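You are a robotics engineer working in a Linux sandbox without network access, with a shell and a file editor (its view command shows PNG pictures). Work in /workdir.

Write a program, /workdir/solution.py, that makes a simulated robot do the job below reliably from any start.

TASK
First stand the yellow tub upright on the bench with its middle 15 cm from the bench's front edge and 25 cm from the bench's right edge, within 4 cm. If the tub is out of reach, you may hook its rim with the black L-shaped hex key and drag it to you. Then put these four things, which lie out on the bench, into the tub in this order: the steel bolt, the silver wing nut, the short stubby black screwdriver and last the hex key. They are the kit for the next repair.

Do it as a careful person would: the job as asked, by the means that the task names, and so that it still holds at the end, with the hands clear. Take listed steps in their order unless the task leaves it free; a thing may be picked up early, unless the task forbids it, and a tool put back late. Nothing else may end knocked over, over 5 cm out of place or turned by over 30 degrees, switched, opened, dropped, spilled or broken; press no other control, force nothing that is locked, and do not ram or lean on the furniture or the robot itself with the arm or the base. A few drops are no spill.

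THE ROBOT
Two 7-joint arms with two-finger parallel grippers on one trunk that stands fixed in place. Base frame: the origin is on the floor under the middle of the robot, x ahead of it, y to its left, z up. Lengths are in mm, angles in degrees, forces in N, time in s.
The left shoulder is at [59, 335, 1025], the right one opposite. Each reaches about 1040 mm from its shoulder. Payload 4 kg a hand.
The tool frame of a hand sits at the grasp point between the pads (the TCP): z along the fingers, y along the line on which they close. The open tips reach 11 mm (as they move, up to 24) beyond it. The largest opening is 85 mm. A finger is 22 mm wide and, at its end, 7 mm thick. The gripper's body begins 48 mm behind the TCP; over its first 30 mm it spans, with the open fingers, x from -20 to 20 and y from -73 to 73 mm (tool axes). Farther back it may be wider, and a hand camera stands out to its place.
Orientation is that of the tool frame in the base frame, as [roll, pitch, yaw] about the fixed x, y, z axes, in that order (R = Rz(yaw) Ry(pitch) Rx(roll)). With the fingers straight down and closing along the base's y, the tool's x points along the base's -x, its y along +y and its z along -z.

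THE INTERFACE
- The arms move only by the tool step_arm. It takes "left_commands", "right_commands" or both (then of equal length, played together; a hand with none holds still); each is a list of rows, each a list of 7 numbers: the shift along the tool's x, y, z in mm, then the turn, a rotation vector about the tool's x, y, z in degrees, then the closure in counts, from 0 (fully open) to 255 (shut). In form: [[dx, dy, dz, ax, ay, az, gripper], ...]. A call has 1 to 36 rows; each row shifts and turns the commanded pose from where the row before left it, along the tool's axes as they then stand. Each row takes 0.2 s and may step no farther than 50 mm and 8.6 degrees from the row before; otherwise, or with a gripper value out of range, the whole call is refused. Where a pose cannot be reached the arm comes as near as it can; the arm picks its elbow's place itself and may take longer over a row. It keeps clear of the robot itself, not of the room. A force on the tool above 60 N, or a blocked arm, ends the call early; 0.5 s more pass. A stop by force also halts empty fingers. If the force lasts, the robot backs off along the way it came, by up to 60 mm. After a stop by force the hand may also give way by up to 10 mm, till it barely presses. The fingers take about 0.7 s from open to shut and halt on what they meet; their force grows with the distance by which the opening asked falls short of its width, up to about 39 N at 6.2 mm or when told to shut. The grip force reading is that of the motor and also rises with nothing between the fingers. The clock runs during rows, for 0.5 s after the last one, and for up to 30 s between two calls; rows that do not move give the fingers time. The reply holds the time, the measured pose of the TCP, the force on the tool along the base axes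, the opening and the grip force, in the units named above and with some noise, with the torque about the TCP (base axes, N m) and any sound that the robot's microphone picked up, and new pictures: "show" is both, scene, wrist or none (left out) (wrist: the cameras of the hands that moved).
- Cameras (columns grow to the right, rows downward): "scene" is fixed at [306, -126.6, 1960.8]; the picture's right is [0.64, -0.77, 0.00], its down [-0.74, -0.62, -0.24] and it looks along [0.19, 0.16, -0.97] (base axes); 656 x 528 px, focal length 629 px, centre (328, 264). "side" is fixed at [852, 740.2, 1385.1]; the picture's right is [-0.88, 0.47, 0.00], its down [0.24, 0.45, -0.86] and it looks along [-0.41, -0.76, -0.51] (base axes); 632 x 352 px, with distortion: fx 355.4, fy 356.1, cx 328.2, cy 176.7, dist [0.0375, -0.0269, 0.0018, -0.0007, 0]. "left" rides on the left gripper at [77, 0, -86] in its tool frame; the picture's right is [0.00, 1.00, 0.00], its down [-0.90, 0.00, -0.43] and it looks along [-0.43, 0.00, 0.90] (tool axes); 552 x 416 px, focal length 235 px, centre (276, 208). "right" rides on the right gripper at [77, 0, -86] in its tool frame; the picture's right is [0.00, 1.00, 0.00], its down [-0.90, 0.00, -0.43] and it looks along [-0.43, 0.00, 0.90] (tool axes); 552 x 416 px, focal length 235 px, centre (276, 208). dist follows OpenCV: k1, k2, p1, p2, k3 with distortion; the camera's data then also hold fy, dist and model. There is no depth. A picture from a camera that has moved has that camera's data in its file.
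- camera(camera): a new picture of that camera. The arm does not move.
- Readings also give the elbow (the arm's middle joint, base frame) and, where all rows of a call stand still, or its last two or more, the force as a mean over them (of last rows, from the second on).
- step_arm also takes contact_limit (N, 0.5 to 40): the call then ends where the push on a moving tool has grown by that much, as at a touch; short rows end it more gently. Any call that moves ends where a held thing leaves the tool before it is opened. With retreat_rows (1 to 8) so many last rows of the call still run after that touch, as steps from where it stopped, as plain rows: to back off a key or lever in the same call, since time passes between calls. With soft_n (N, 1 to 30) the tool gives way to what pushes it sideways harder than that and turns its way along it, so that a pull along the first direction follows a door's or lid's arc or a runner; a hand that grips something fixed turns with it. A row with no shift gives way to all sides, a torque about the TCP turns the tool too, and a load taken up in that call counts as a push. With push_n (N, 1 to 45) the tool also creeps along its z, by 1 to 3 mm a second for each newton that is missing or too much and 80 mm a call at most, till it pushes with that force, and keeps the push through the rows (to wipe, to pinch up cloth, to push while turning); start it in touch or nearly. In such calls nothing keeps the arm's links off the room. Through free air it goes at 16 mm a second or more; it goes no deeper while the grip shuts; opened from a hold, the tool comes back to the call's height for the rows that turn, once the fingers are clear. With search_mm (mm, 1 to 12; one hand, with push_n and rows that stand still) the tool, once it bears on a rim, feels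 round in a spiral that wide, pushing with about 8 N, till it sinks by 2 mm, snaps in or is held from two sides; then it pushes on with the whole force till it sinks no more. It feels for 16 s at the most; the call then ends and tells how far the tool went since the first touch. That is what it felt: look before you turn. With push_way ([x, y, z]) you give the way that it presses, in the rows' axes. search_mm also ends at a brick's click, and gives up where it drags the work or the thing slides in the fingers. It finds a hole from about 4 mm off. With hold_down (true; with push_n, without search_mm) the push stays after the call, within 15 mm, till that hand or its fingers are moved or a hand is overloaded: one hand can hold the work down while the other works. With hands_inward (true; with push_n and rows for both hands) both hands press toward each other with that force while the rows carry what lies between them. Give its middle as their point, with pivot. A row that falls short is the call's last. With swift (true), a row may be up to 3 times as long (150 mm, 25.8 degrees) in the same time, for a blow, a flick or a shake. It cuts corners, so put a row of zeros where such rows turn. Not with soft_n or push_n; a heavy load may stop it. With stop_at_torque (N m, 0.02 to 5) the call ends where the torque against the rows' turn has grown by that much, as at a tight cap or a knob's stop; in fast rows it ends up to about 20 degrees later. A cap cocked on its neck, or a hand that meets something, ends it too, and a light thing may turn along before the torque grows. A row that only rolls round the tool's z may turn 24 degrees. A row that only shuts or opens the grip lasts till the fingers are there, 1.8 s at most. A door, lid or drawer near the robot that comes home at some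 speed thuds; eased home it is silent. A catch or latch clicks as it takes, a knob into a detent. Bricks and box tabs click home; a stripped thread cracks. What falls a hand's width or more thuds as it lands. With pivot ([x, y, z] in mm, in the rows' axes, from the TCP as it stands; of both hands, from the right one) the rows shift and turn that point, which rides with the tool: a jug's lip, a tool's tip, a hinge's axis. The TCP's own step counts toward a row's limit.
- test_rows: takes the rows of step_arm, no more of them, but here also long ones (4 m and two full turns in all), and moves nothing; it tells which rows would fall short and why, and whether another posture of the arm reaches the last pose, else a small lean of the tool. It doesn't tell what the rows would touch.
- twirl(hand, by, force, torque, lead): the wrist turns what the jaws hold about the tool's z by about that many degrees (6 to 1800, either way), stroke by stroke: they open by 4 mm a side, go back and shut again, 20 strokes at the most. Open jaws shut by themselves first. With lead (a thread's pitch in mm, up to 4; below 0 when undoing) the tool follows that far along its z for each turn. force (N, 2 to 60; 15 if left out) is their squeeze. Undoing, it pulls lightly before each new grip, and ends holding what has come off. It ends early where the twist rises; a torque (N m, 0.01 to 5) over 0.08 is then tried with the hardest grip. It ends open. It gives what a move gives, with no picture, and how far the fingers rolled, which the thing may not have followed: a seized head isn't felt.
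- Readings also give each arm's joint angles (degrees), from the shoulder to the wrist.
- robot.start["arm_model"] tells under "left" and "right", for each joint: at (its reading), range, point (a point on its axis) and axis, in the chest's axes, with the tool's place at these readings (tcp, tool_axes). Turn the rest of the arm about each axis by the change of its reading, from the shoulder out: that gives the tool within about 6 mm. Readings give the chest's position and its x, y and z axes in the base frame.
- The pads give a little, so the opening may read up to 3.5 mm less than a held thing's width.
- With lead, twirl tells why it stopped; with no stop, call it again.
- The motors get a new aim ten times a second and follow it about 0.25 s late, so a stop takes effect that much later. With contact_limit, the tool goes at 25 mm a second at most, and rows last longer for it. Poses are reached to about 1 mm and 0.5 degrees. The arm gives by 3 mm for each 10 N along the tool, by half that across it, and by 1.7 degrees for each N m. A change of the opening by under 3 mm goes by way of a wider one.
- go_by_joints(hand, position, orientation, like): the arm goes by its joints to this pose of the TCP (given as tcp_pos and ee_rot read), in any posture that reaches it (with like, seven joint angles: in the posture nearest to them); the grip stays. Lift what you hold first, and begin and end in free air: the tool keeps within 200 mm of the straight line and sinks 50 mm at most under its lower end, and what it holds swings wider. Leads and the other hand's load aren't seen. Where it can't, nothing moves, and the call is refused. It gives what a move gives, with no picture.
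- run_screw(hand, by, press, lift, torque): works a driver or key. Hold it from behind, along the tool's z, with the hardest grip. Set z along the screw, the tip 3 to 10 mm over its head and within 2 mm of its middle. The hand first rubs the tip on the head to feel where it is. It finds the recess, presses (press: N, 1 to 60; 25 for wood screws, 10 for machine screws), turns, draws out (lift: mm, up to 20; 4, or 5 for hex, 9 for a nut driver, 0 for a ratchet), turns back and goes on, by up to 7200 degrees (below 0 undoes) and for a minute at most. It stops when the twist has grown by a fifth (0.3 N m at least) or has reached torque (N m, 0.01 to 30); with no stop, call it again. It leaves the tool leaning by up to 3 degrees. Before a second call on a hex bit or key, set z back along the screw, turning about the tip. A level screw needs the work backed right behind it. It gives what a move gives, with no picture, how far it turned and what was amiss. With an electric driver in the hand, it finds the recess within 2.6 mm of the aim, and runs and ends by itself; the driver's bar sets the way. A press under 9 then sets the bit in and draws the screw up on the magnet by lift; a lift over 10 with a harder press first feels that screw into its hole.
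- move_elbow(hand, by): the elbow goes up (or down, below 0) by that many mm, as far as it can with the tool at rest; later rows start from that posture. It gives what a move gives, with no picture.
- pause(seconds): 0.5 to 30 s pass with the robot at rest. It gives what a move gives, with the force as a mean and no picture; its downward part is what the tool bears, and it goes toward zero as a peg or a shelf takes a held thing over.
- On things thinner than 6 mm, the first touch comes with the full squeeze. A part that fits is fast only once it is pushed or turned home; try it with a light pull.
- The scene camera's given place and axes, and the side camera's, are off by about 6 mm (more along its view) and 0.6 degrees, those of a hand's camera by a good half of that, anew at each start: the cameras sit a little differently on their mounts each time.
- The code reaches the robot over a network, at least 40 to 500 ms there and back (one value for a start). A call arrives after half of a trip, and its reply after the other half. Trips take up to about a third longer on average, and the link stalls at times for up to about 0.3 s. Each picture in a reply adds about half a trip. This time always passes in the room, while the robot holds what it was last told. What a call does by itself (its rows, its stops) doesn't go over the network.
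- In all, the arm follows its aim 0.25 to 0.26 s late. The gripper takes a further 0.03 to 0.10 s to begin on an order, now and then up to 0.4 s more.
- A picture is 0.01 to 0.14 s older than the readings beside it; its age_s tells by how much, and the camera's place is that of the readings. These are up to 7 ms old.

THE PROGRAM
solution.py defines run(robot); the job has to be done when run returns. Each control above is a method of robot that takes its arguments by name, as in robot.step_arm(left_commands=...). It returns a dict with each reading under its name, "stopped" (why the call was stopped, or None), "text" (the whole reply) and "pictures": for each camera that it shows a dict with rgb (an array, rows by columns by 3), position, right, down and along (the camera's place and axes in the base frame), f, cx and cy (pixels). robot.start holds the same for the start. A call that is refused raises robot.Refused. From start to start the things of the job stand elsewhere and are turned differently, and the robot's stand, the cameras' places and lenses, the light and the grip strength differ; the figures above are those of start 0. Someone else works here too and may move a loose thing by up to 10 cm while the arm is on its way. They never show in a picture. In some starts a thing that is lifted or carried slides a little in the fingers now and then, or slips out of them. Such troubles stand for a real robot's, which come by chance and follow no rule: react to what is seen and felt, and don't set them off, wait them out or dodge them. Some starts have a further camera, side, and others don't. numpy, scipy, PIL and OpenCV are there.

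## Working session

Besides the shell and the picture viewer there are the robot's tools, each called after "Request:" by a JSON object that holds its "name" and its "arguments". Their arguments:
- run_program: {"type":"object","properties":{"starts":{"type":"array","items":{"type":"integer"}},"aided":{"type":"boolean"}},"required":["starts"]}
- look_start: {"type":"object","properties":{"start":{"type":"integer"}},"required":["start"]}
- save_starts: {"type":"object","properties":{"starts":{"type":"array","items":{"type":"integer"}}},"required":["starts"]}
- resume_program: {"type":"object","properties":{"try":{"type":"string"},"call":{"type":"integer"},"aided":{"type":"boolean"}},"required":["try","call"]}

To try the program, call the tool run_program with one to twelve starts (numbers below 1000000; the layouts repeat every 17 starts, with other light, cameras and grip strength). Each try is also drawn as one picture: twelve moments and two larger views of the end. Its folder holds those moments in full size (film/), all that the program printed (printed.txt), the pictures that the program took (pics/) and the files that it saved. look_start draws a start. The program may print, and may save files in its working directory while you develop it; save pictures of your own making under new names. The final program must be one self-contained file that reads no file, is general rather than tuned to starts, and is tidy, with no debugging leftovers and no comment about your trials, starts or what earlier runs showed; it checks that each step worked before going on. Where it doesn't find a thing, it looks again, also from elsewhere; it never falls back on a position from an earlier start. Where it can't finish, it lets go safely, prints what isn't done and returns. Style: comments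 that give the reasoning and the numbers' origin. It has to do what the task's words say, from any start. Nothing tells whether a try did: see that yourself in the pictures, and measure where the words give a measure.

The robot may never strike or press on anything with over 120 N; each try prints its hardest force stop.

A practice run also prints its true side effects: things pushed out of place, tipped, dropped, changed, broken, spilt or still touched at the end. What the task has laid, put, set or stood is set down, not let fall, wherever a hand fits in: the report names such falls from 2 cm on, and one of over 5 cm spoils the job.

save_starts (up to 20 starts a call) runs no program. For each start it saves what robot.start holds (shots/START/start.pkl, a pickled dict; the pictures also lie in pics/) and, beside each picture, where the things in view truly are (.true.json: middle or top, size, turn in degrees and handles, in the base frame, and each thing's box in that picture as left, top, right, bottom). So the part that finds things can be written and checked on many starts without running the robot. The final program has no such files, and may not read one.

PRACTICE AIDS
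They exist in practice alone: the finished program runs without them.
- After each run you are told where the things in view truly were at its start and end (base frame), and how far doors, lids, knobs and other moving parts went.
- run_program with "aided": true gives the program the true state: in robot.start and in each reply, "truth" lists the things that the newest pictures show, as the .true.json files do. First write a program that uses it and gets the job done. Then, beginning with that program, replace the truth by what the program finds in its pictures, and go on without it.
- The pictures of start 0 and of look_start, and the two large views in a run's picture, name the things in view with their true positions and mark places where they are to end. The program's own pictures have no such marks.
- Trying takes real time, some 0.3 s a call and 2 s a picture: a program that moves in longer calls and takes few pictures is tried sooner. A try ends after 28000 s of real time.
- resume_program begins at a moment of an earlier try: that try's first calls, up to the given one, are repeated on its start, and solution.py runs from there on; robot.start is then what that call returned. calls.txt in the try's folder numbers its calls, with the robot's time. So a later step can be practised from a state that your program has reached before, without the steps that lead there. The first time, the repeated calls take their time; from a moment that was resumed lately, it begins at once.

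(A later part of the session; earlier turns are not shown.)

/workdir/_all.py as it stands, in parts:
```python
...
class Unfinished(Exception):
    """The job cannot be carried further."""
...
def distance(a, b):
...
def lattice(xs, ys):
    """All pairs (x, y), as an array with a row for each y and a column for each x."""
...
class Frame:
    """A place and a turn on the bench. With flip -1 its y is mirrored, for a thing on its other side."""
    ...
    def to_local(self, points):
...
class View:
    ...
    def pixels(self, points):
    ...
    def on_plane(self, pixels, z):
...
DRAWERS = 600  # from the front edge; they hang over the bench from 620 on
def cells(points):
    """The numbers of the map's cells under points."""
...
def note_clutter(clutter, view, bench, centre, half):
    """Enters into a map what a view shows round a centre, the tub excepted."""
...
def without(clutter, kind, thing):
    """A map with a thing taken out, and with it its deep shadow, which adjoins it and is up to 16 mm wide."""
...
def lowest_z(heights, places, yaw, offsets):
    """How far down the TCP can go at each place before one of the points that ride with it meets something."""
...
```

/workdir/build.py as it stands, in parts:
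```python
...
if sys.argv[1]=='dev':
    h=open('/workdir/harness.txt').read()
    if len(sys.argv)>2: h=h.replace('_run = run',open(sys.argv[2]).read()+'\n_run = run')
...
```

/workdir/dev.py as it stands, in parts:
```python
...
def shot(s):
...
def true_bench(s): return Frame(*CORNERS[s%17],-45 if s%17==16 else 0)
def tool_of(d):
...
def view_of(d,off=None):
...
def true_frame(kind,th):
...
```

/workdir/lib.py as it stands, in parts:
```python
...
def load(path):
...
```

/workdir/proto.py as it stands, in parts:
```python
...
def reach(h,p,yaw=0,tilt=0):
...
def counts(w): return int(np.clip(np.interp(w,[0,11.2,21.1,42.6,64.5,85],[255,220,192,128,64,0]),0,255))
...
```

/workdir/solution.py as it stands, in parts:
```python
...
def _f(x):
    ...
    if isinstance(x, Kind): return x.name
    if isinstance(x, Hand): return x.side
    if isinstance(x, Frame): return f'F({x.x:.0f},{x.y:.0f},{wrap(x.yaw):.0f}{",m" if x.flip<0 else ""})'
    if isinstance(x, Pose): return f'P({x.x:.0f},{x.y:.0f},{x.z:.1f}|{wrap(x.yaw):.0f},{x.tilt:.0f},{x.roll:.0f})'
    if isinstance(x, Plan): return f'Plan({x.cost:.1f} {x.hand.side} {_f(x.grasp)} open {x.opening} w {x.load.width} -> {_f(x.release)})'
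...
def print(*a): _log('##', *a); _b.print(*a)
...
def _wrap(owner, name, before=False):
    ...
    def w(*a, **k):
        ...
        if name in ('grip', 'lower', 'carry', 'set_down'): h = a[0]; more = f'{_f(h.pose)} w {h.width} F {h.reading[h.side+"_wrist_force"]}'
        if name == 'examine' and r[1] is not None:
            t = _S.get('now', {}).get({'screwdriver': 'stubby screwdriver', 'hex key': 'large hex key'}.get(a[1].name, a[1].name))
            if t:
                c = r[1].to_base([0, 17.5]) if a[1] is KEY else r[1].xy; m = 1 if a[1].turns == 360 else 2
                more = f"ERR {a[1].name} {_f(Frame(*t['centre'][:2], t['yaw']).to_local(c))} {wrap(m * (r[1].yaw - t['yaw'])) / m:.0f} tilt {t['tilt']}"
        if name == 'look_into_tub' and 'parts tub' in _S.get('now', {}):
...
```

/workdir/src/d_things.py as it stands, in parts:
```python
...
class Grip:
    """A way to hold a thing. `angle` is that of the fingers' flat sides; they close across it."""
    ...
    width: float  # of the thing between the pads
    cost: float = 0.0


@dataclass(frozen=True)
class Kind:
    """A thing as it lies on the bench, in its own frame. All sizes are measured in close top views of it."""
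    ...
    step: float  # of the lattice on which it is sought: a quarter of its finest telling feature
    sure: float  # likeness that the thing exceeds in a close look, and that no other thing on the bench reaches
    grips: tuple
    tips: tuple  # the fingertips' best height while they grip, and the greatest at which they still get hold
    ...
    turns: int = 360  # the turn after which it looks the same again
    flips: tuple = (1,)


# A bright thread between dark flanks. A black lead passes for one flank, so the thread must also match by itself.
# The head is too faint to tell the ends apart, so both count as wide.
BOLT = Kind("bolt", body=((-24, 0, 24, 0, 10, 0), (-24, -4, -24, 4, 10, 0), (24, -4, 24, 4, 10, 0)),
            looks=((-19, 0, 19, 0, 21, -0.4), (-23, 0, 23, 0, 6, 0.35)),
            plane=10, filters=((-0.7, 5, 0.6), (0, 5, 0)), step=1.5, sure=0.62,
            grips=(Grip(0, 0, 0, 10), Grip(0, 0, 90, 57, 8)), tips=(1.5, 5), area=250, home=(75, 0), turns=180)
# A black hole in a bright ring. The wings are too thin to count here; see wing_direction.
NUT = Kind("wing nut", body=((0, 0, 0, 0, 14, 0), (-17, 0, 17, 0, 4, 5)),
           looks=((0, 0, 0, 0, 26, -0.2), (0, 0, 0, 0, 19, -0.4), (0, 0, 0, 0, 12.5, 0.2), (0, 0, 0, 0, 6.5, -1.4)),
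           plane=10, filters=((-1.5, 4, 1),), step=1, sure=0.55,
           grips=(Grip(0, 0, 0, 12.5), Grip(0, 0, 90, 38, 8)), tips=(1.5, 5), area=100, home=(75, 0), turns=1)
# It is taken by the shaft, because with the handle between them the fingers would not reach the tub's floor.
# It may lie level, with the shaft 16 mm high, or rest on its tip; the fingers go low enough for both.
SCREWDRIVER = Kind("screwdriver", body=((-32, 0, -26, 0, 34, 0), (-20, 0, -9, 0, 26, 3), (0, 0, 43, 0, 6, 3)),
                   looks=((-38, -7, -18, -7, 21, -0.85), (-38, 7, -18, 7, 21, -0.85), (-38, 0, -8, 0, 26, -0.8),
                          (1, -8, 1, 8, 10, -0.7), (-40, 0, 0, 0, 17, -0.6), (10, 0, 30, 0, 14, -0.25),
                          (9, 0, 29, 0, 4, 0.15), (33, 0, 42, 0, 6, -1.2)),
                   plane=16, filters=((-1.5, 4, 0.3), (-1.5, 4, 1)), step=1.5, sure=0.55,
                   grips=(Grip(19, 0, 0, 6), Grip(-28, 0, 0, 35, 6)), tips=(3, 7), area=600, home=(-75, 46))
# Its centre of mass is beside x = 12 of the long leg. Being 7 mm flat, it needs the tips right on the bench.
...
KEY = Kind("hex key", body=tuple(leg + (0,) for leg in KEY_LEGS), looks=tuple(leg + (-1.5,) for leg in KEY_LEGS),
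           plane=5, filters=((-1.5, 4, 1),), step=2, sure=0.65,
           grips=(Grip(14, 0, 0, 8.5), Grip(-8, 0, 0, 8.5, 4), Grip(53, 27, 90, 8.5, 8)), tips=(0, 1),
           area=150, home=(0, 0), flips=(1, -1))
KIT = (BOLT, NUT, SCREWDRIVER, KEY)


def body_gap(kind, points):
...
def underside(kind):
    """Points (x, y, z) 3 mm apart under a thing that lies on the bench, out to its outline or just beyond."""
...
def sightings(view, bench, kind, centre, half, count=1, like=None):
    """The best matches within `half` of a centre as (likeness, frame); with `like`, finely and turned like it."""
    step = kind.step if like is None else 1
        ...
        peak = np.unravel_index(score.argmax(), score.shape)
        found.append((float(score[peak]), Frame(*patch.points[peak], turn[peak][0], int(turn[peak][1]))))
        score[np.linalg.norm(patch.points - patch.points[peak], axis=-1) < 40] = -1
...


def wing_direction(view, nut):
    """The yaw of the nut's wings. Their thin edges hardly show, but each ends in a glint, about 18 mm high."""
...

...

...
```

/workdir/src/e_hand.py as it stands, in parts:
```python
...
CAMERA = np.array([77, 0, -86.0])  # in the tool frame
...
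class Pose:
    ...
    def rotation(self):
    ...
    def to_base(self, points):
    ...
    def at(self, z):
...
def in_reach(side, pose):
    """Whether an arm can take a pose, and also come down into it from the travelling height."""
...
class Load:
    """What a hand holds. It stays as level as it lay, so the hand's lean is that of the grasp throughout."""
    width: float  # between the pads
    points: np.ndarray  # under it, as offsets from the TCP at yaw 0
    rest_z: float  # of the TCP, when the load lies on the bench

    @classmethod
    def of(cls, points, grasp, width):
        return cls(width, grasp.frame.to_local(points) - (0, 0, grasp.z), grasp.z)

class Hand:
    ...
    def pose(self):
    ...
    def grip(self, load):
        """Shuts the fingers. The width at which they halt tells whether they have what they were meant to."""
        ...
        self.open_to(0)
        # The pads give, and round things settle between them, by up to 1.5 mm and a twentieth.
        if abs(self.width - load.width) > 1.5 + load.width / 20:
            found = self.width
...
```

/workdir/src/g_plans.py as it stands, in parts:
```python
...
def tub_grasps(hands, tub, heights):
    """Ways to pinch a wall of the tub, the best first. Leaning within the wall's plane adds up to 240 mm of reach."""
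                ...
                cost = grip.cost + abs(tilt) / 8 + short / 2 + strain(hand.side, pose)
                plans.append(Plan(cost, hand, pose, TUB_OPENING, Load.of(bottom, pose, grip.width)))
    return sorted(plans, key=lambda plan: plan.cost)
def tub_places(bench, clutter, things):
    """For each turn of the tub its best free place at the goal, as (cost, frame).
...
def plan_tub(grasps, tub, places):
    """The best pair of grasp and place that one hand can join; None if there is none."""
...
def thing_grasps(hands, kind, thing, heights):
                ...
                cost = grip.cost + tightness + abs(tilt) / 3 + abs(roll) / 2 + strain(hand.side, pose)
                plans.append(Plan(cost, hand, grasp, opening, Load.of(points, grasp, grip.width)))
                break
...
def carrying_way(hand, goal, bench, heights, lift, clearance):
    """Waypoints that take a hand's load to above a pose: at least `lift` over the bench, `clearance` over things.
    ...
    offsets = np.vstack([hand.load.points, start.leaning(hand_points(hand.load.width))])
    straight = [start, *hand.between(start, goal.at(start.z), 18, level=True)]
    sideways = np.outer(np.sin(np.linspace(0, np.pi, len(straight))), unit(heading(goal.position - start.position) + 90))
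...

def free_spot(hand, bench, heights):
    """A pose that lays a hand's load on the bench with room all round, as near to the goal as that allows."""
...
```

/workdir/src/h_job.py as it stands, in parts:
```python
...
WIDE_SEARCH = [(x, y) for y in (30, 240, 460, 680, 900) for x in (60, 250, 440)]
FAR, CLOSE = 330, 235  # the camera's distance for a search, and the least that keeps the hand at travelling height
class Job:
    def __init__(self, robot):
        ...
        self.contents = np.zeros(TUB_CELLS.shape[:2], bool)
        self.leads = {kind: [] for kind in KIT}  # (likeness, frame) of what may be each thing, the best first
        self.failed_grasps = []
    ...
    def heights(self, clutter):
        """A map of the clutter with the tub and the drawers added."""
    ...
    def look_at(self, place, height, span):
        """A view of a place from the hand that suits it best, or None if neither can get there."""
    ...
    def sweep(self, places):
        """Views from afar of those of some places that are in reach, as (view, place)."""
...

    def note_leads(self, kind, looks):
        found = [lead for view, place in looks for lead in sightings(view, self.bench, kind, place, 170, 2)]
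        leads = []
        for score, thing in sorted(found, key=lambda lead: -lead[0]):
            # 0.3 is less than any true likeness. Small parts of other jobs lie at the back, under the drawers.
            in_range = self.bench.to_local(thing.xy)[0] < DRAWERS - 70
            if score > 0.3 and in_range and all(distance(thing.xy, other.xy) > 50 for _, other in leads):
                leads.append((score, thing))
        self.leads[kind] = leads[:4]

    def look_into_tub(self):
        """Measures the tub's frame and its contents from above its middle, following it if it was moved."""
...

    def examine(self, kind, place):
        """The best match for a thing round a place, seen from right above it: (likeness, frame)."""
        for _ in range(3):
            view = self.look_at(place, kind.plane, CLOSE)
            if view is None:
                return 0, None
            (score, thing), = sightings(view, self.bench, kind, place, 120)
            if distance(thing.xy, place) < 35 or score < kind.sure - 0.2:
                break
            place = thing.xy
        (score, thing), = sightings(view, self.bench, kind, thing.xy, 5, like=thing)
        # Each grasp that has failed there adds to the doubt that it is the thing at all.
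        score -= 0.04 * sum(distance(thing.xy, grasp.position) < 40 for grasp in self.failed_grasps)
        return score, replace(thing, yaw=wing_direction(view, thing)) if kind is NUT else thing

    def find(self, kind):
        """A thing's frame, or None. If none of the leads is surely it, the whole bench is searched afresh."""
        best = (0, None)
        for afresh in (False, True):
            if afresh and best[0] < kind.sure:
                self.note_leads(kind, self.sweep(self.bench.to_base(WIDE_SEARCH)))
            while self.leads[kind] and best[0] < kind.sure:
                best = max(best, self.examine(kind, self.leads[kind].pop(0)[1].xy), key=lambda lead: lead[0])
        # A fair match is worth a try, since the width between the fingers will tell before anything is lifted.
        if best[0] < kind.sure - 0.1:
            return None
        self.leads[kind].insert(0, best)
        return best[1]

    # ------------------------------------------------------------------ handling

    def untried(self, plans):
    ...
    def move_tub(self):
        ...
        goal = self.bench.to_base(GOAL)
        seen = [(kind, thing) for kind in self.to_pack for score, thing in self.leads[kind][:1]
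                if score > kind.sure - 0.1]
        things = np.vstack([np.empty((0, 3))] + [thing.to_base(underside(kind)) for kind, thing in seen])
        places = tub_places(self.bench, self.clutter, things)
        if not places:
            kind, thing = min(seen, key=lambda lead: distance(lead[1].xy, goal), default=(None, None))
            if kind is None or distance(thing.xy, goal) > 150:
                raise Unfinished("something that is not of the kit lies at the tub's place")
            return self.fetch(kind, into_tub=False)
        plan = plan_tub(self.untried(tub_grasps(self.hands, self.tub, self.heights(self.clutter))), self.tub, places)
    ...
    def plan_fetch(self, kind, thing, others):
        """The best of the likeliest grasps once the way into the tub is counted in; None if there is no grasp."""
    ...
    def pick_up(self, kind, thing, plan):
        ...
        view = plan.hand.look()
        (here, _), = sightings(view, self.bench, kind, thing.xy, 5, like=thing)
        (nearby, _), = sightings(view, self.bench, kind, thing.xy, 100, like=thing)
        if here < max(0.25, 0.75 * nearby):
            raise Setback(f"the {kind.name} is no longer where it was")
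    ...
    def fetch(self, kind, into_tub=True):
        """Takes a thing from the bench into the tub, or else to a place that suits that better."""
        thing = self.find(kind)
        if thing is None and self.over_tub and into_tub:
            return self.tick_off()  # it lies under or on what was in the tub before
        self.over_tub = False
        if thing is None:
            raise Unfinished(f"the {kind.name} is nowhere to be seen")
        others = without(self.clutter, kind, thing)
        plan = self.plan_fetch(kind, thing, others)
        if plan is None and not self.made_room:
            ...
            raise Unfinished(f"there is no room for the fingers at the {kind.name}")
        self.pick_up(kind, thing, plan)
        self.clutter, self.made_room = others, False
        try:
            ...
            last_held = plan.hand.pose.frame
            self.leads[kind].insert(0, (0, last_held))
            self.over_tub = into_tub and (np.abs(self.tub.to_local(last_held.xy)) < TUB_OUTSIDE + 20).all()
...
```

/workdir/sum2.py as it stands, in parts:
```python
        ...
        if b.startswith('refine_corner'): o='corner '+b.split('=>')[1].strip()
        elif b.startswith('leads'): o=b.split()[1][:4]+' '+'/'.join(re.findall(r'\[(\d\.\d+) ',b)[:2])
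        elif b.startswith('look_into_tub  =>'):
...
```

View /workdir/v/c.png

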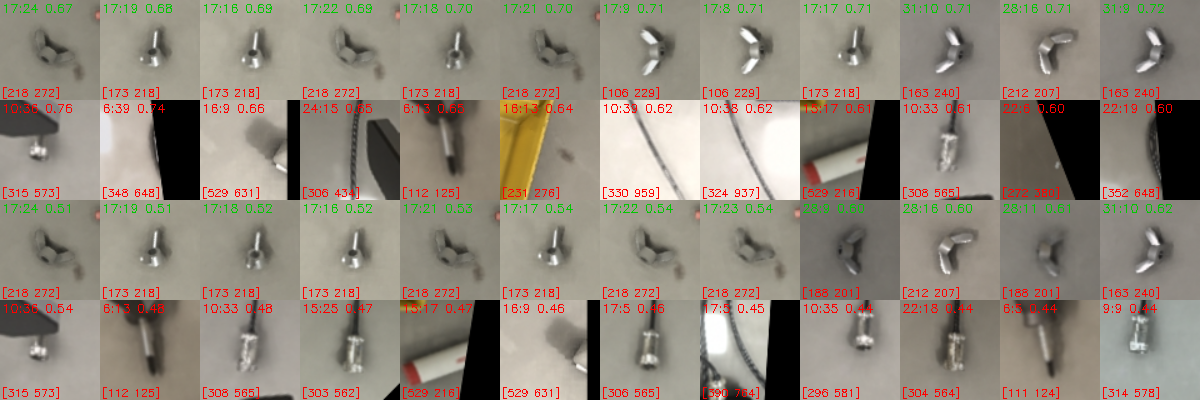

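```bash
cd /workdir; python3 - <<'E'
def sub(f,a,b,n=1):
    s=open(f).read(); assert s.count(a)>=1,(f,a); assert n!=1 or s.count(a)==1,(f,a,s.count(a)); open(f,'w').write(s.replace(a,b))
def between(f,a,b,new):
    s=open(f).read(); i=s.index(a); j=s.index(b,i); open(f,'w').write(s[:i]+new+s[j:])
f='src/d_things.py'
sub(f,"    cost: float = 0.0\n","    cost: float = 0.0\n    slack: float = 2.0  # of that width: the pads give, and round things settle between them\n")
sub(f,"    sure: float  # likeness that the thing exceeds in a close look, and that no other thing on the bench reaches\n",
"    sure: float  # likeness that the thing exceeds in a close look, and that nothing else on the bench comes near\n")
sub(f,"    flips: tuple = (1,)\n\n","""    flips: tuple = (1,)
    toppled: tuple = ()  # other ways in which it can lie


@dataclass(frozen=True)
class Lead:
    \"\"\"What may be a thing.\"\"\"
    likeness: float
    kind: Kind
    frame: Frame

    @property
    def margin(self):
        return self.likeness - self.kind.sure

""")
sub(f,"Grip(0, 0, 90, 57, 8))","Grip(0, 0, 90, 57, 8, 4))")
between(f,"# A black hole in a bright ring.","# It is taken by the shaft",'''# After a fall the nut often lies on its side, as a V. Its faces then mirror lamps or shade, so only the strength
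# of the contrast counts. It turns between the pads till it bears on its hub or on its wings.
TOPPLED_NUT = Kind("wing nut", body=((-3, 4, 3, 4, 12, 0), (-15, -6, -7, 2, 8, 0), (15, -6, 7, 2, 8, 0)),
                   looks=((-14, -5, -6, 4, 15, -0.25), (14, -5, 6, 4, 15, -0.25), (-3, 7, 3, 7, 17, -0.3),
                          (-15, -6, -7, 2, 6, 0.2), (15, -6, 7, 2, 6, 0.2), (-3, 4, 3, 4, 7, 0.05)),
                   plane=5, filters=((-1.5, 2, 1, 2), (-1.5, 4, 0, 3)), step=1.5, sure=0.71,
                   grips=(Grip(0, 1, 0, 13, 0, 6), Grip(0, -5, 90, 37, 12, 4)), tips=(1, 3), area=100, home=(75, 0))
# A black hole in a bright ring. The wings are too thin to count here; see wing_direction.
NUT = replace(TOPPLED_NUT, body=((0, 0, 0, 0, 14, 0), (-17, 0, 17, 0, 4, 5)),
              looks=((0, 0, 0, 0, 26, -0.2), (0, 0, 0, 0, 19, -0.4), (0, 0, 0, 0, 12.5, 0.2), (0, 0, 0, 0, 6.5, -1.4)),
              plane=10, filters=((-1.5, 4, 1),), step=1, sure=0.57,
              grips=(Grip(0, 0, 0, 12.5, 0, 4), Grip(0, 0, 90, 38, 8, 4)), tips=(1.5, 5), turns=1,
              toppled=(TOPPLED_NUT,))
''')
sub(f,"Grip(-28, 0, 0, 35, 6))","Grip(-28, 0, 0, 35, 6, 4))")
sub(f,"KIT = (BOLT, NUT, SCREWDRIVER, KEY)\n","KIT = (BOLT, NUT, SCREWDRIVER, KEY)\nDOUBT = 0.06  # a likeness this far short of sure is still more than other things reach\n")
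sub(f,'"""The best matches within `half` of a centre as (likeness, frame); with `like`, finely and turned like it."""','"""The best leads within `half` of a centre; with `like`, on a finer lattice and turned about like that frame."""')
sub(f,"found.append((float(score[peak]), Frame(*patch.points[peak], turn[peak][0], int(turn[peak][1]))))","found.append(Lead(float(score[peak]), kind, Frame(*patch.points[peak], turn[peak][0], int(turn[peak][1]))))")
sub(f,"def wing_direction(",'''def leads_in(view, bench, kind, centre, half, count):
    """The leads to a thing in all the ways in which it can lie."""
    return [lead for way in (kind, *kind.toppled) for lead in sightings(view, bench, way, centre, half, count)]


def wing_direction(''')
f='src/e_hand.py'
sub(f,"""    width: float  # between the pads
""","""    width: float  # between the pads
    slack: float
""")
sub(f,"""    def of(cls, points, grasp, width):
        return cls(width, grasp""","""    def of(cls, points, grasp, grip):
        return cls(grip.width, grip.slack, grasp""")
sub(f,"""        # The pads give, and round things settle between them, by up to 1.5 mm and a twentieth.
        if abs(self.width - load.width) > 1.5 + load.width / 20:""","""        if abs(self.width - load.width) > load.slack:""")
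f='src/g_plans.py'
sub(f,"Load.of(bottom, pose, grip.width)","Load.of(bottom, pose, grip)"); sub(f,"Load.of(points, grasp, grip.width)","Load.of(points, grasp, grip)")
between(f,"    straight = [start, *hand.between","def free_spot(",'''    goal = goal.at(start.z)
    straight = hand.between(start, goal, 18, level=True)
    middle = straight[len(straight) // 2]
    ways = []
    for dx, dy in itertools.product(range(-180, 181, 45), repeat=2):
        via = replace(middle, x=middle.x + dx, y=middle.y + dy)
        if (dx or dy) and not (bench.to_local(via.frame.xy).min() > 80 and in_reach(hand.side, via)):
            continue
        way = [start, *hand.between(start, via, 18, level=True), *hand.between(via, goal, 18, level=True)]
        needed = np.array([lowest_z(heights, pose.position, pose.yaw, offsets)[0] for pose in way]) - rest_z
        lifts = np.maximum.accumulate(np.where(needed > 4, needed + clearance, lift))
        lifts = np.append(lifts[1:], lifts[-1])  # it rises one waypoint ahead
        lengths = np.array([distance(a.position, b.position) for a, b in zip(way, way[1:])])
        ways.append((lengths @ (lifts[1:] + 10), [pose.at(rest_z + up) for pose, up in zip(way, lifts)]))
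    ways = [way for _, way in sorted(ways, key=lambda way: way[0])]
    return next((way for way in ways if all(in_reach(hand.side, pose) for pose in way)), ways[0])


''')
f='src/h_job.py'
sub(f,"# (likeness, frame) of what may be each thing, the best first","# the best first")
between(f,"    def note_leads(","    def look_into_tub(",'''    def note_leads(self, kind, looks):
        found = [lead for view, place in looks for lead in leads_in(view, self.bench, kind, place, 170, 2)]
        leads = []
        for lead in sorted(found, key=lambda lead: -lead.margin):
            # From afar a true likeness can be 0.2 short of sure. Parts of other jobs lie under the drawers.
            in_range = lead.margin > -0.25 and self.bench.to_local(lead.frame.xy)[0] < DRAWERS - 70
            if in_range and all(distance(lead.frame.xy, other.frame.xy) > 50 for other in leads):
                leads.append(lead)
        self.leads[kind] = leads[:5]

''')
between(f,"    def examine(","    # ------------------------------------------------------------------ handling",'''    def examine(self, kind, place):
        """The best lead to a thing round a place, seen from right above it; None if that is out of reach."""
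        for _ in range(3):
            view = self.look_at(place, kind.plane, CLOSE)
            if view is None:
                return None
            lead = max(leads_in(view, self.bench, kind, place, 120, 1), key=lambda lead: lead.margin)
            if distance(lead.frame.xy, place) < 35 or lead.margin < -0.2:
                break
            place = lead.frame.xy
        lead, = sightings(view, self.bench, lead.kind, lead.frame.xy, 5, like=lead.frame)
        frame = replace(lead.frame, yaw=wing_direction(view, lead.frame)) if lead.kind is NUT else lead.frame
        # Each grasp that has failed there adds to the doubt that it is the thing at all.
        failures = sum(distance(frame.xy, grasp.position) < 40 for grasp in self.failed_grasps)
        return Lead(lead.likeness - 0.02 * failures, lead.kind, frame)

    def find(self, kind):
        """The best lead to a thing, or None. If none of the old ones is surely it, the whole bench is searched."""
        examined = []
        for afresh in (False, True):
            if afresh:
                self.note_leads(kind, self.sweep(self.bench.to_base(WIDE_SEARCH)))
            while self.leads[kind]:
                lead = self.examine(kind, self.leads[kind].pop(0).frame.xy)
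                if lead and lead.margin > 0:
                    return lead
                if lead and lead.margin > -DOUBT:
                    examined.append(lead)
        return max(examined, key=lambda lead: lead.margin, default=None)

''')
sub(f,'''        seen = [(kind, thing) for kind in self.to_pack for score, thing in self.leads[kind][:1]
                if score > kind.sure - 0.1]
        things = np.vstack([np.empty((0, 3))] + [thing.to_base(underside(kind)) for kind, thing in seen])
        places = tub_places(self.bench, self.clutter, things)
        if not places:
            kind, thing = min(seen, key=lambda lead: distance(lead[1].xy, goal), default=(None, None))
            if kind is None or distance(thing.xy, goal) > 150:
                raise Unfinished("something that is not of the kit lies at the tub's place")
            return self.fetch(kind, into_tub=False)''','''        near = {kind: lead for kind in self.to_pack for lead in self.leads[kind][:1]
                if lead.margin > -2 * DOUBT and distance(lead.frame.xy, goal) < 230}
        things = np.vstack([np.empty((0, 3))] + [lead.frame.to_base(underside(lead.kind)) for lead in near.values()])
        places = tub_places(self.bench, self.clutter, things)
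        if not places:
            if not near:
                raise Unfinished("something that is not of the kit lies at the tub's place")
            return self.fetch(min(near, key=lambda kind: distance(near[kind].frame.xy, goal)), into_tub=False)''')
sub(f,'''        (here, _), = sightings(view, self.bench, kind, thing.xy, 5, like=thing)
        (nearby, _), = sightings(view, self.bench, kind, thing.xy, 100, like=thing)
        if here < max(0.25, 0.75 * nearby):''','''        here, nearby = (sightings(view, self.bench, kind, thing.xy, half, like=thing)[0].likeness for half in (5, 100))
        if here < max(0.25, 0.75 * nearby):''')
sub(f,'''        thing = self.find(kind)
        if thing is None and self.over_tub and into_tub:''','''        lead = self.find(kind)
        if lead is None and self.over_tub and into_tub:''')
sub(f,'''        if thing is None:
            raise Unfinished(f"the {kind.name} is nowhere to be seen")
        others = without(self.clutter, kind, thing)
        plan = self.plan_fetch(kind, thing, others)''','''        if lead is None:
            raise Unfinished(f"the {kind.name} is nowhere to be seen")
        self.leads[kind].insert(0, lead)
        others = without(self.clutter, lead.kind, lead.frame)
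        plan = self.plan_fetch(lead.kind, lead.frame, others)''')
sub(f,"self.pick_up(kind, thing, plan)\n","self.pick_up(lead.kind, lead.frame, plan)\n")
sub(f,"self.leads[kind].insert(0, (0, last_held))","self.leads[kind].insert(0, replace(lead, frame=last_held))")
h='harness.txt'
sub(h,"    if isinstance(x, Hand): return x.side\n","    if isinstance(x, Hand): return x.side\n    if isinstance(x, Lead): return f'[{x.likeness:.2f}{\"t\" if x.kind is TOPPLED_NUT else \"\"} {_f(x.frame)}]'\n")
sub(h,"if name == 'examine' and r[1] is not None:","if name == 'examine' and r is not None:")
sub(h,"c = r[1].to_base([0, 17.5]) if a[1] is KEY else r[1].xy","c = r.frame.to_base([0, 17.5]) if a[1] is KEY else r.frame.xy"); sub(h,"(r[1].yaw - t['yaw'])","(r.frame.yaw - t['yaw'])")
sub('sum2.py',r"r'\[(\d\.\d+) '",r"r'\[(\d\.\d+t?) '")
E
python3 build.py dev; cat > t29.py <<'E'
from dev import *
class R:
    def __init__(s,n): s.start,s.th=shot(n)
# tub ways with real maps
for run in sys.argv[1:]:
    n=int(run.split('start')[1]); r=R(n); J=Job(r); J.bench=b=true_bench(n); D=pickle.load(open(f'runs/{run}/data.pkl','rb'))
    for d in D:
        if d['label'].startswith('move_tub'): break
        if d['cam']!='scene' and 'offset' in d:
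            v=view_of(d); c=v.on_plane(v.pixels(tool_of(d)(CAMERA+300*np.array([-.208,0,.978]))),800)[:2]; note_clutter(J.clutter,v,b,c,150 if d['label'].startswith('look_into') else 198)
    t=d['truth']['parts tub']; J.tub=Frame(*t['centre'][:2],t['yaw']-90)
    F={k:true_frame(k,d['truth']) for k in KIT}; things=np.vstack([f.to_base(underside(k)) for k,f in F.items() if f])
    p=plan_tub(tub_grasps(J.hands,J.tub,J.heights(J.clutter)),J.tub,tub_places(b,J.clutter,things)); h=p.hand
    h.reading=dict(h.reading); h.reading[h.side+'_tcp_pos']=p.grasp.position; h.reading[h.side+'_ee_rot']=p.grasp.rotation.as_euler('xyz',True); h.load=p.load
    t0=time.time(); W=carrying_way(h,p.release,b,J.clutter,12,24); print(run,round(time.time()-t0,1),[round(w.z-p.grasp.z) for w in W])
    P=b.to_base(lattice(np.arange(-20,620,2),np.arange(-20,620,2))); im=cv2.applyColorMap((J.clutter.take(cells(P))*2.4).astype(np.uint8),cv2.COLORMAP_JET)
    for w in W[::3]+W[-1:]:
        q=b.to_local(w.frame.to_base(p.load.points[:,:2])); cv2.polylines(im,[cv2.convexHull(((q+20)/2).astype(np.int32))],True,(255,255,255),1)
    globals().setdefault('ims',[]).append(im)
while len(ims)%4: ims.append(ims[0]*0)
cv2.imwrite('v/a.png',np.vstack([np.hstack(ims[i:i+4]) for i in range(0,len(ims),4)]))
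E
python3 t29.py 013_start9 013_start10 011_start6 011_start14 011_start15 011_start16 010_start0
```

```text
1508 lines
013_start9 0.4 [12, 12, 12, 12, 12, 12, 12, 12, 12, 12, 12, 12, 12, 12, 12, 12, 12, 12, 12, 12, 12, 12]
013_start10 0.2 [12, 12, 12, 12, 12, 12, 12, 12, 12, 12, 12, 12, 12, 12, 12, 12, 12, 12, 12]
011_start6 0.4 [12, 12, 12, 12, 12, 42, 42, 42, 42, 42, 42, 42, 42, 42, 42, 42, 42, 42, 42, 42, 42, 42, 42]
011_start14 0.4 [12, 12, 12, 12, 12, 12, 58, 58, 58, 58, 58, 58, 58, 58, 58, 58, 58, 58, 58, 58]
011_start15 0.4 [12, 12, 12, 12, 12, 12, 12, 12, 12, 12, 12, 12, 12, 12, 12, 12, 42, 42, 42, 42, 42, 42]
011_start16 0.4 [12, 12, 12, 12, 12, 12, 12, 12, 12, 12, 42, 42, 42, 42, 42, 42, 42, 42, 42, 42, 42, 42, 42, 42]
010_start0 0.3 [12, 12, 12, 12, 12, 12, 12, 12, 12, 12, 12, 12, 12, 12, 12, 12, 12]
```

View /workdir/v/a.png

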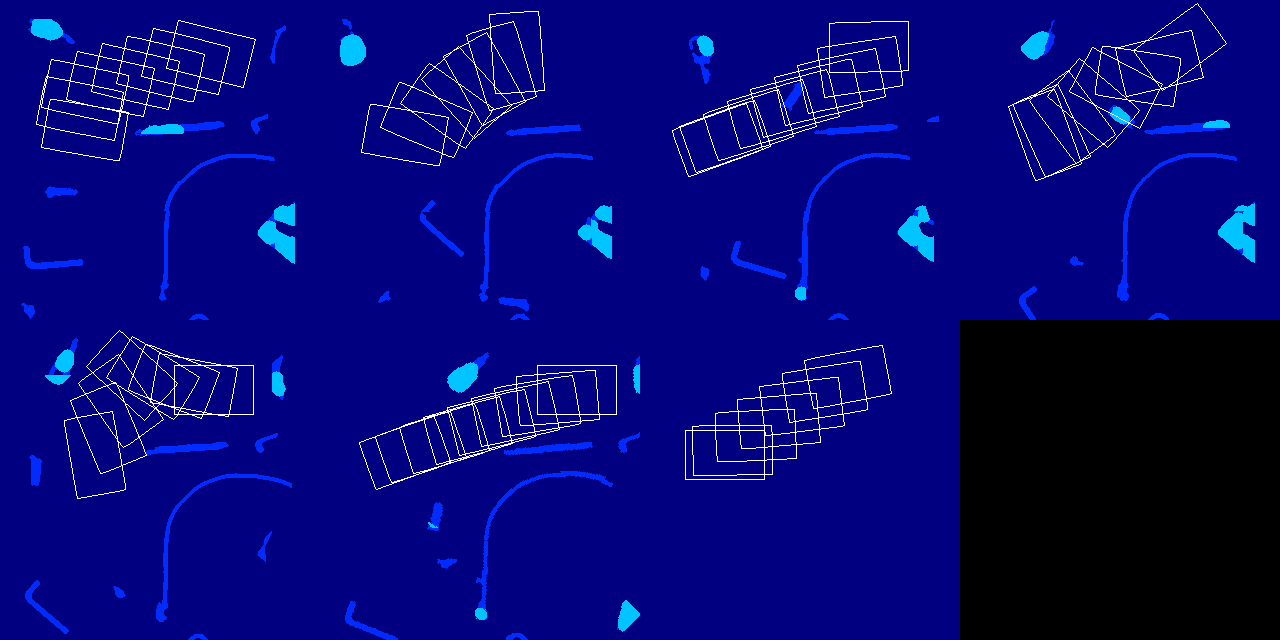

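```bash
cd /workdir && ls && wc -l src/* && cat build.py && cat harness.txt && cat sum2.py
```

```text
_all.py
a.txt
build.py
c0.pkl
c1.pkl
cand0.pkl
cand0s.pkl
candn.pkl
crop.py
crops.py
dev.py
harness.txt
hook_drop.py
hook_j.py
lib.py
m2.py
mk3.py
mkc.py
mkn.py
mkset.py
mont.py
off.pkl
pics
pk.py
proto.py
r0.pkl
r1.pkl
runs
set.pkl
set2.pkl
set3.pkl
shots
show.py
solution.py
src
src_v1
start0
sum2.py
summ.py
t1.py
t10.py
t11.py
t12.py
t13.py
t14.py
t15.py
t16.py
t17.py
t18.py
t19.py
t2.py
t20.py
t21.py
t22.py
t23.py
t24.py
t25.py
t26.py
t27.py
t28.py
t29.py
t3.py
t4.py
t5.py
t6.py
t6r.py
t7.py
t8.py
t9.py
v
  157 src/a_base.py
   62 src/b_bench.py
   73 src/c_tub.py
  207 src/d_things.py
  329 src/e_hand.py
   64 src/f_relief.py
  186 src/g_plans.py
  329 src/h_job.py
 1407 total
import glob,sys
s=''.join(open(f).read() for f in sorted(glob.glob('/workdir/src/*.py')))
if sys.argv[1]=='dev':
    h=open('/workdir/harness.txt').read()
    if len(sys.argv)>2: h=h.replace('_run = run',open(sys.argv[2]).read()+'\n_run = run')
    s+=h
open('/workdir/solution.py','w').write(s); compile(s,'solution.py','exec'); print(len(s.splitlines()),'lines')


# ================================================================ development harness (not in the final file)
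import pickle as _pk, time as _t, traceback as _tb, builtins as _b
_LOG = open('log.txt', 'w'); _DATA = []; _S = dict(time=0, truth={}, label='', r=None)
_WATCH = ('parts tub', 'bolt', 'wing nut', 'stubby screwdriver', 'large hex key', 'pencil', 'fan plug', 'marker')
def _f(x):
    if isinstance(x, (float, np.floating)): return f'{x:.2f}' if abs(x) < 2 else f'{x:.0f}' if abs(x) > 30 else f'{x:.1f}'
    if isinstance(x, Kind): return x.name
    if isinstance(x, Hand): return x.side
    if isinstance(x, Lead): return f'[{x.likeness:.2f}{"t" if x.kind is TOPPLED_NUT else ""} {_f(x.frame)}]'
    if isinstance(x, Frame): return f'F({x.x:.0f},{x.y:.0f},{wrap(x.yaw):.0f}{",m" if x.flip<0 else ""})'
    if isinstance(x, Pose): return f'P({x.x:.0f},{x.y:.0f},{x.z:.1f}|{wrap(x.yaw):.0f},{x.tilt:.0f},{x.roll:.0f})'
    if isinstance(x, Plan): return f'Plan({x.cost:.1f} {x.hand.side} {_f(x.grasp)} open {x.opening} w {x.load.width} -> {_f(x.release)})'
    if isinstance(x, Load): return f'Load({x.width})'
    if isinstance(x, np.ndarray): return _f(x.tolist()) if x.size < 5 else '.'
    if isinstance(x, (list, tuple)): return '[' + ' '.join(map(_f, x)) + ']' if len(x) < 6 else f'[{len(x)}]'
    if x is None or isinstance(x, (int, str, bool, np.bool_, np.integer)): return str(x)
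    return '.'
def _log(*a): _b.print(f"{_S['time']:6.1f}", *a, file=_LOG, flush=True)
def print(*a): _log('##', *a); _b.print(*a)
class _Robot:
    def __init__(s, r): s.r = r; s.start = r.start; s.Refused = r.Refused; s.note(r.start)
    def note(s, r):
        _S['time'] = r.get('time', _S['time']); T = _S['truth']
        for t in r.get('truth', []) or []:
            if not t.get('centre') or t['centre'][2] > 980: continue
            o = T.get(t['name'])
            if t['name'] in _WATCH and (o is None or np.linalg.norm(np.subtract(t['centre'], o['centre'])) > 2.5 or abs(wrap(t.get('yaw', 0) - o.get('yaw', 0))) > 4):
                _log('      TRUTH', t['name'], [int(c) for c in t['centre']], t.get('yaw'), 'tilt', t.get('tilt'), t.get('foot_top_z'))
                T[t['name']] = t
            elif o is None or t['name'] not in _WATCH: T[t['name']] = t
            _S.setdefault('now', {})[t['name']] = t
        _S.setdefault('last', {}).update({k: v for k, v in r.items() if k.startswith(('left_', 'right_'))}); L = _S['last']
        for k, p in (r.get('pictures') or {}).items():
            if k != 'side': _DATA.append(dict(label=_S['label'], time=_S['time'], cam=k, pic=p, truth=dict(_S.get('now', {})), width=L.get(k + '_gripper_width'), tcp=L.get(k + '_tcp_pos'), rot=L.get(k + '_ee_rot')))
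        extra = [l for l in r['text'].split('\n') if l and not l.startswith(('time', 'left_', 'right_', 'chest', 'left joints', 'right joints', 'pictures', 'taken'))]
        if extra and r is not s.start: _log('      REPLY', [e[:150] if 'changed by as much' not in e else 'touch' for e in extra])
        return r
    def camera(s, **k):
        r = s.note(s.r.camera(**k)); _log('      pic', len(_DATA) - 1, k['camera']); return r
    def step_arm(s, **k):
        r = s.note(s.r.step_arm(**k))
        for side in ('left', 'right'):
            j = r[side + '_joint angles']
            if side + '_commands' in k and (_S.get('joints') or abs(j[2]) > 70 or abs(j[0]) > 130): _log('      JOINTS', side, [int(a) for a in j], [int(a) for a in r[side + '_tcp_pos']], [int(a) for a in r[side + '_elbow']])
        return r
    def go_by_joints(s, **k):
        r = s.note(s.r.go_by_joints(**k)); _log('      GO_BY_JOINTS', k['hand'], [int(a) for a in k['like']], '->', [int(a) for a in r[k['hand'] + '_joint angles']], [int(a) for a in r[k['hand'] + '_tcp_pos']]); return r
    def test_rows(s, **k): return s.r.test_rows(**k)
    def move_elbow(s, **k): return s.note(s.r.move_elbow(**k))
def _wrap(owner, name, before=False):
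    fn = owner[name] if isinstance(owner, dict) else getattr(owner, name)
    def w(*a, **k):
        args = ' '.join(x for x in map(_f, a) if x != '.')
        if before: _log(name, args); old = _S['label']; _S['label'] = name + ' ' + args[:12]
        try: r = fn(*a, **k)
        finally:
            if before: _S['label'] = old
        more = ''
        if name == 'fit_tub': _S['misfit'] = r[1]
        if name == 'look_into_tub': more = f'{_f(a[0].tub)} area {a[0].contents.sum()}'; r = _S.get('misfit')
        if name in ('grip', 'lower', 'carry', 'set_down'): h = a[0]; more = f'{_f(h.pose)} w {h.width} F {h.reading[h.side+"_wrist_force"]}'
        if name == 'examine' and r is not None:
            t = _S.get('now', {}).get({'screwdriver': 'stubby screwdriver', 'hex key': 'large hex key'}.get(a[1].name, a[1].name))
            if t:
                c = r.frame.to_base([0, 17.5]) if a[1] is KEY else r.frame.xy; m = 1 if a[1].turns == 360 else 2
                more = f"ERR {a[1].name} {_f(Frame(*t['centre'][:2], t['yaw']).to_local(c))} {wrap(m * (r.frame.yaw - t['yaw'])) / m:.0f} tilt {t['tilt']}"
        if name == 'look_into_tub' and 'parts tub' in _S.get('now', {}):
            t = _S['now']['parts tub']; more += f" ERR {distance(t['centre'], a[0].tub.xy):.1f} {wrap(a[0].tub.yaw + 90 - t['yaw']):.0f} at {_f(a[0].bench.to_local(a[0].tub.xy))}"
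        if name == 'tub_has_moved':
            o = tub_outline(a[0]); more = f'n {len(o)} ' + (_f(np.percentile(overshoot(a[0], o, a[1]), [10, 50, 90])) if len(o) else '')
        if name == 'note_leads': _log('      leads', a[1].name, _f(a[0].leads[a[1]]))
        if name == 'carrying_way':
            P = np.array([p.position for p in r]); d = P[-1, :2] - P[0, :2]; n = np.array([-d[1], d[0]]) / max(np.linalg.norm(d), 1)
            more = f"WAY bend {np.abs((P[:, :2] - P[0, :2]) @ n).max():.0f} lifts {'/'.join(f'{v}x{len(list(g))}' for v, g in itertools.groupby((P[:, 2] - a[0].load.rest_z).round().astype(int)))}"
        _log('  ' + name, '' if before else args, '=>', _f(r), more); return r
    if isinstance(owner, dict): owner[name] = w
    else: setattr(owner, name, w)
for _n in ('fit_tub', 'refine_corner', 'guess_corners', 'plan_tub', 'tub_has_moved', 'free_spot', 'carrying_way'): _wrap(globals(), _n)
for _n in ('look_into_tub', 'examine', 'survey', 'move_tub', 'fetch', 'note_leads'): _wrap(Job, _n, True)
for _n in ('plan_fetch',): _wrap(Job, _n)
_wrap(Hand, 'set_down', True)
for _n in ('lower', 'grip', 'carry'): _wrap(Hand, _n)
_sg = sightings
def sightings(view, bench, kind, centre, half, count=1, like=None):
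    r = _sg(view, bench, kind, centre, half, count, like)
    if count == 1: _log('      sight', kind.name, half, _f(r[0]))
    return r
_lk = Hand.look
def _look(s):
    v = _lk(s); _DATA[-1]['offset'] = s.offset; return v
Hand.look = _look
_run = run
def run(robot):
    t0 = _t.time()
    #HOOK
    try: _run(_Robot(robot))
    except Exception: _log(_tb.format_exc()); raise
    finally:
        _log('real', _t.time() - t0, 'cpu', _t.process_time()); _pk.dump(_DATA, open('data.pkl', 'wb'))
import sys,re
for run in sys.argv[1:]:
    L=open(run+'/log.txt').read().split('\n'); print('=====',run,[l for l in L if 'real' in l][-1:])
    line=''
    for i,l in enumerate(L):
        t=l[:6].strip(); b=l[7:].strip(); o=None
        if b.startswith('refine_corner'): o='corner '+b.split('=>')[1].strip()
        elif b.startswith('leads'): o=b.split()[1][:4]+' '+'/'.join(re.findall(r'\[(\d\.\d+t?) ',b)[:2])
        elif b.startswith('look_into_tub  =>'):
            m=re.match(r'look_into_tub  => (\S+) \S+ area (\d+)(.*)',b); o=f'tub(mis {m[1]} A{m[2]}{m[3]})'
        elif b.startswith('examine  =>'): o='ex '+re.sub(r'F\(.*?\)\]| tilt 0','',b[13:])
        elif b.startswith(('plan_fetch','plan_tub')):
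            m=re.search(r'Plan\((\S+) (\w)\w+ P\(.*?,.*?,(.*?)\|.*?,(.*?),(.*?)\) open (\S+) w (\S+) -> (?:P\(.*?,.*?,(.*?)\||None)',b)
            o='plan None' if not m else f'plan {m[1]} {m[2]} lean {m[4]},{m[5]} w{m[7]}/{m[6]} dz {"None" if m[8] is None else round(float(m[8])-float(m[3]))}'
        elif b.startswith('sight') and ' 100 [' in b: o='low '+re.search(r'\[(\S+)',L[i-1])[1]+'/'+re.search(r'\[(\S+)',b)[1]
        elif b.startswith('tub_has_moved'): o='mv '+(b.split()[-1].strip(']'))
        elif b.startswith('carrying_way'): o='way '+b.split('WAY bend ')[1].replace('lifts ','')
        elif b.startswith('GO_BY'): o='UNWIND'
        elif b.startswith('free_spot'): o='ASIDE'
        elif b.startswith('grip'): o='grip '+re.search(r' w (\S+)',b)[1]
        elif b.startswith('lower') and float(b.split('=>')[1].split()[0])>2: o='low@'+b.split('=>')[1].split()[0]
        elif b.startswith('REPLY') and "['touch']" not in b: o='!!'+b[8:130] if line.count('!!')<3 else None
        elif b.startswith('##'): o=b.replace('Looking again, because','') if 'is in the tub' not in b else 'IN'
        elif b.startswith(('fetch ','move_tub')) and '=>' not in b: print(line); line=t+' '+b.upper()+':'
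        elif 'Traceback' in l: o='\n'.join(L[i:])
        if o: line+=' '+o+';'
    print(line)
```

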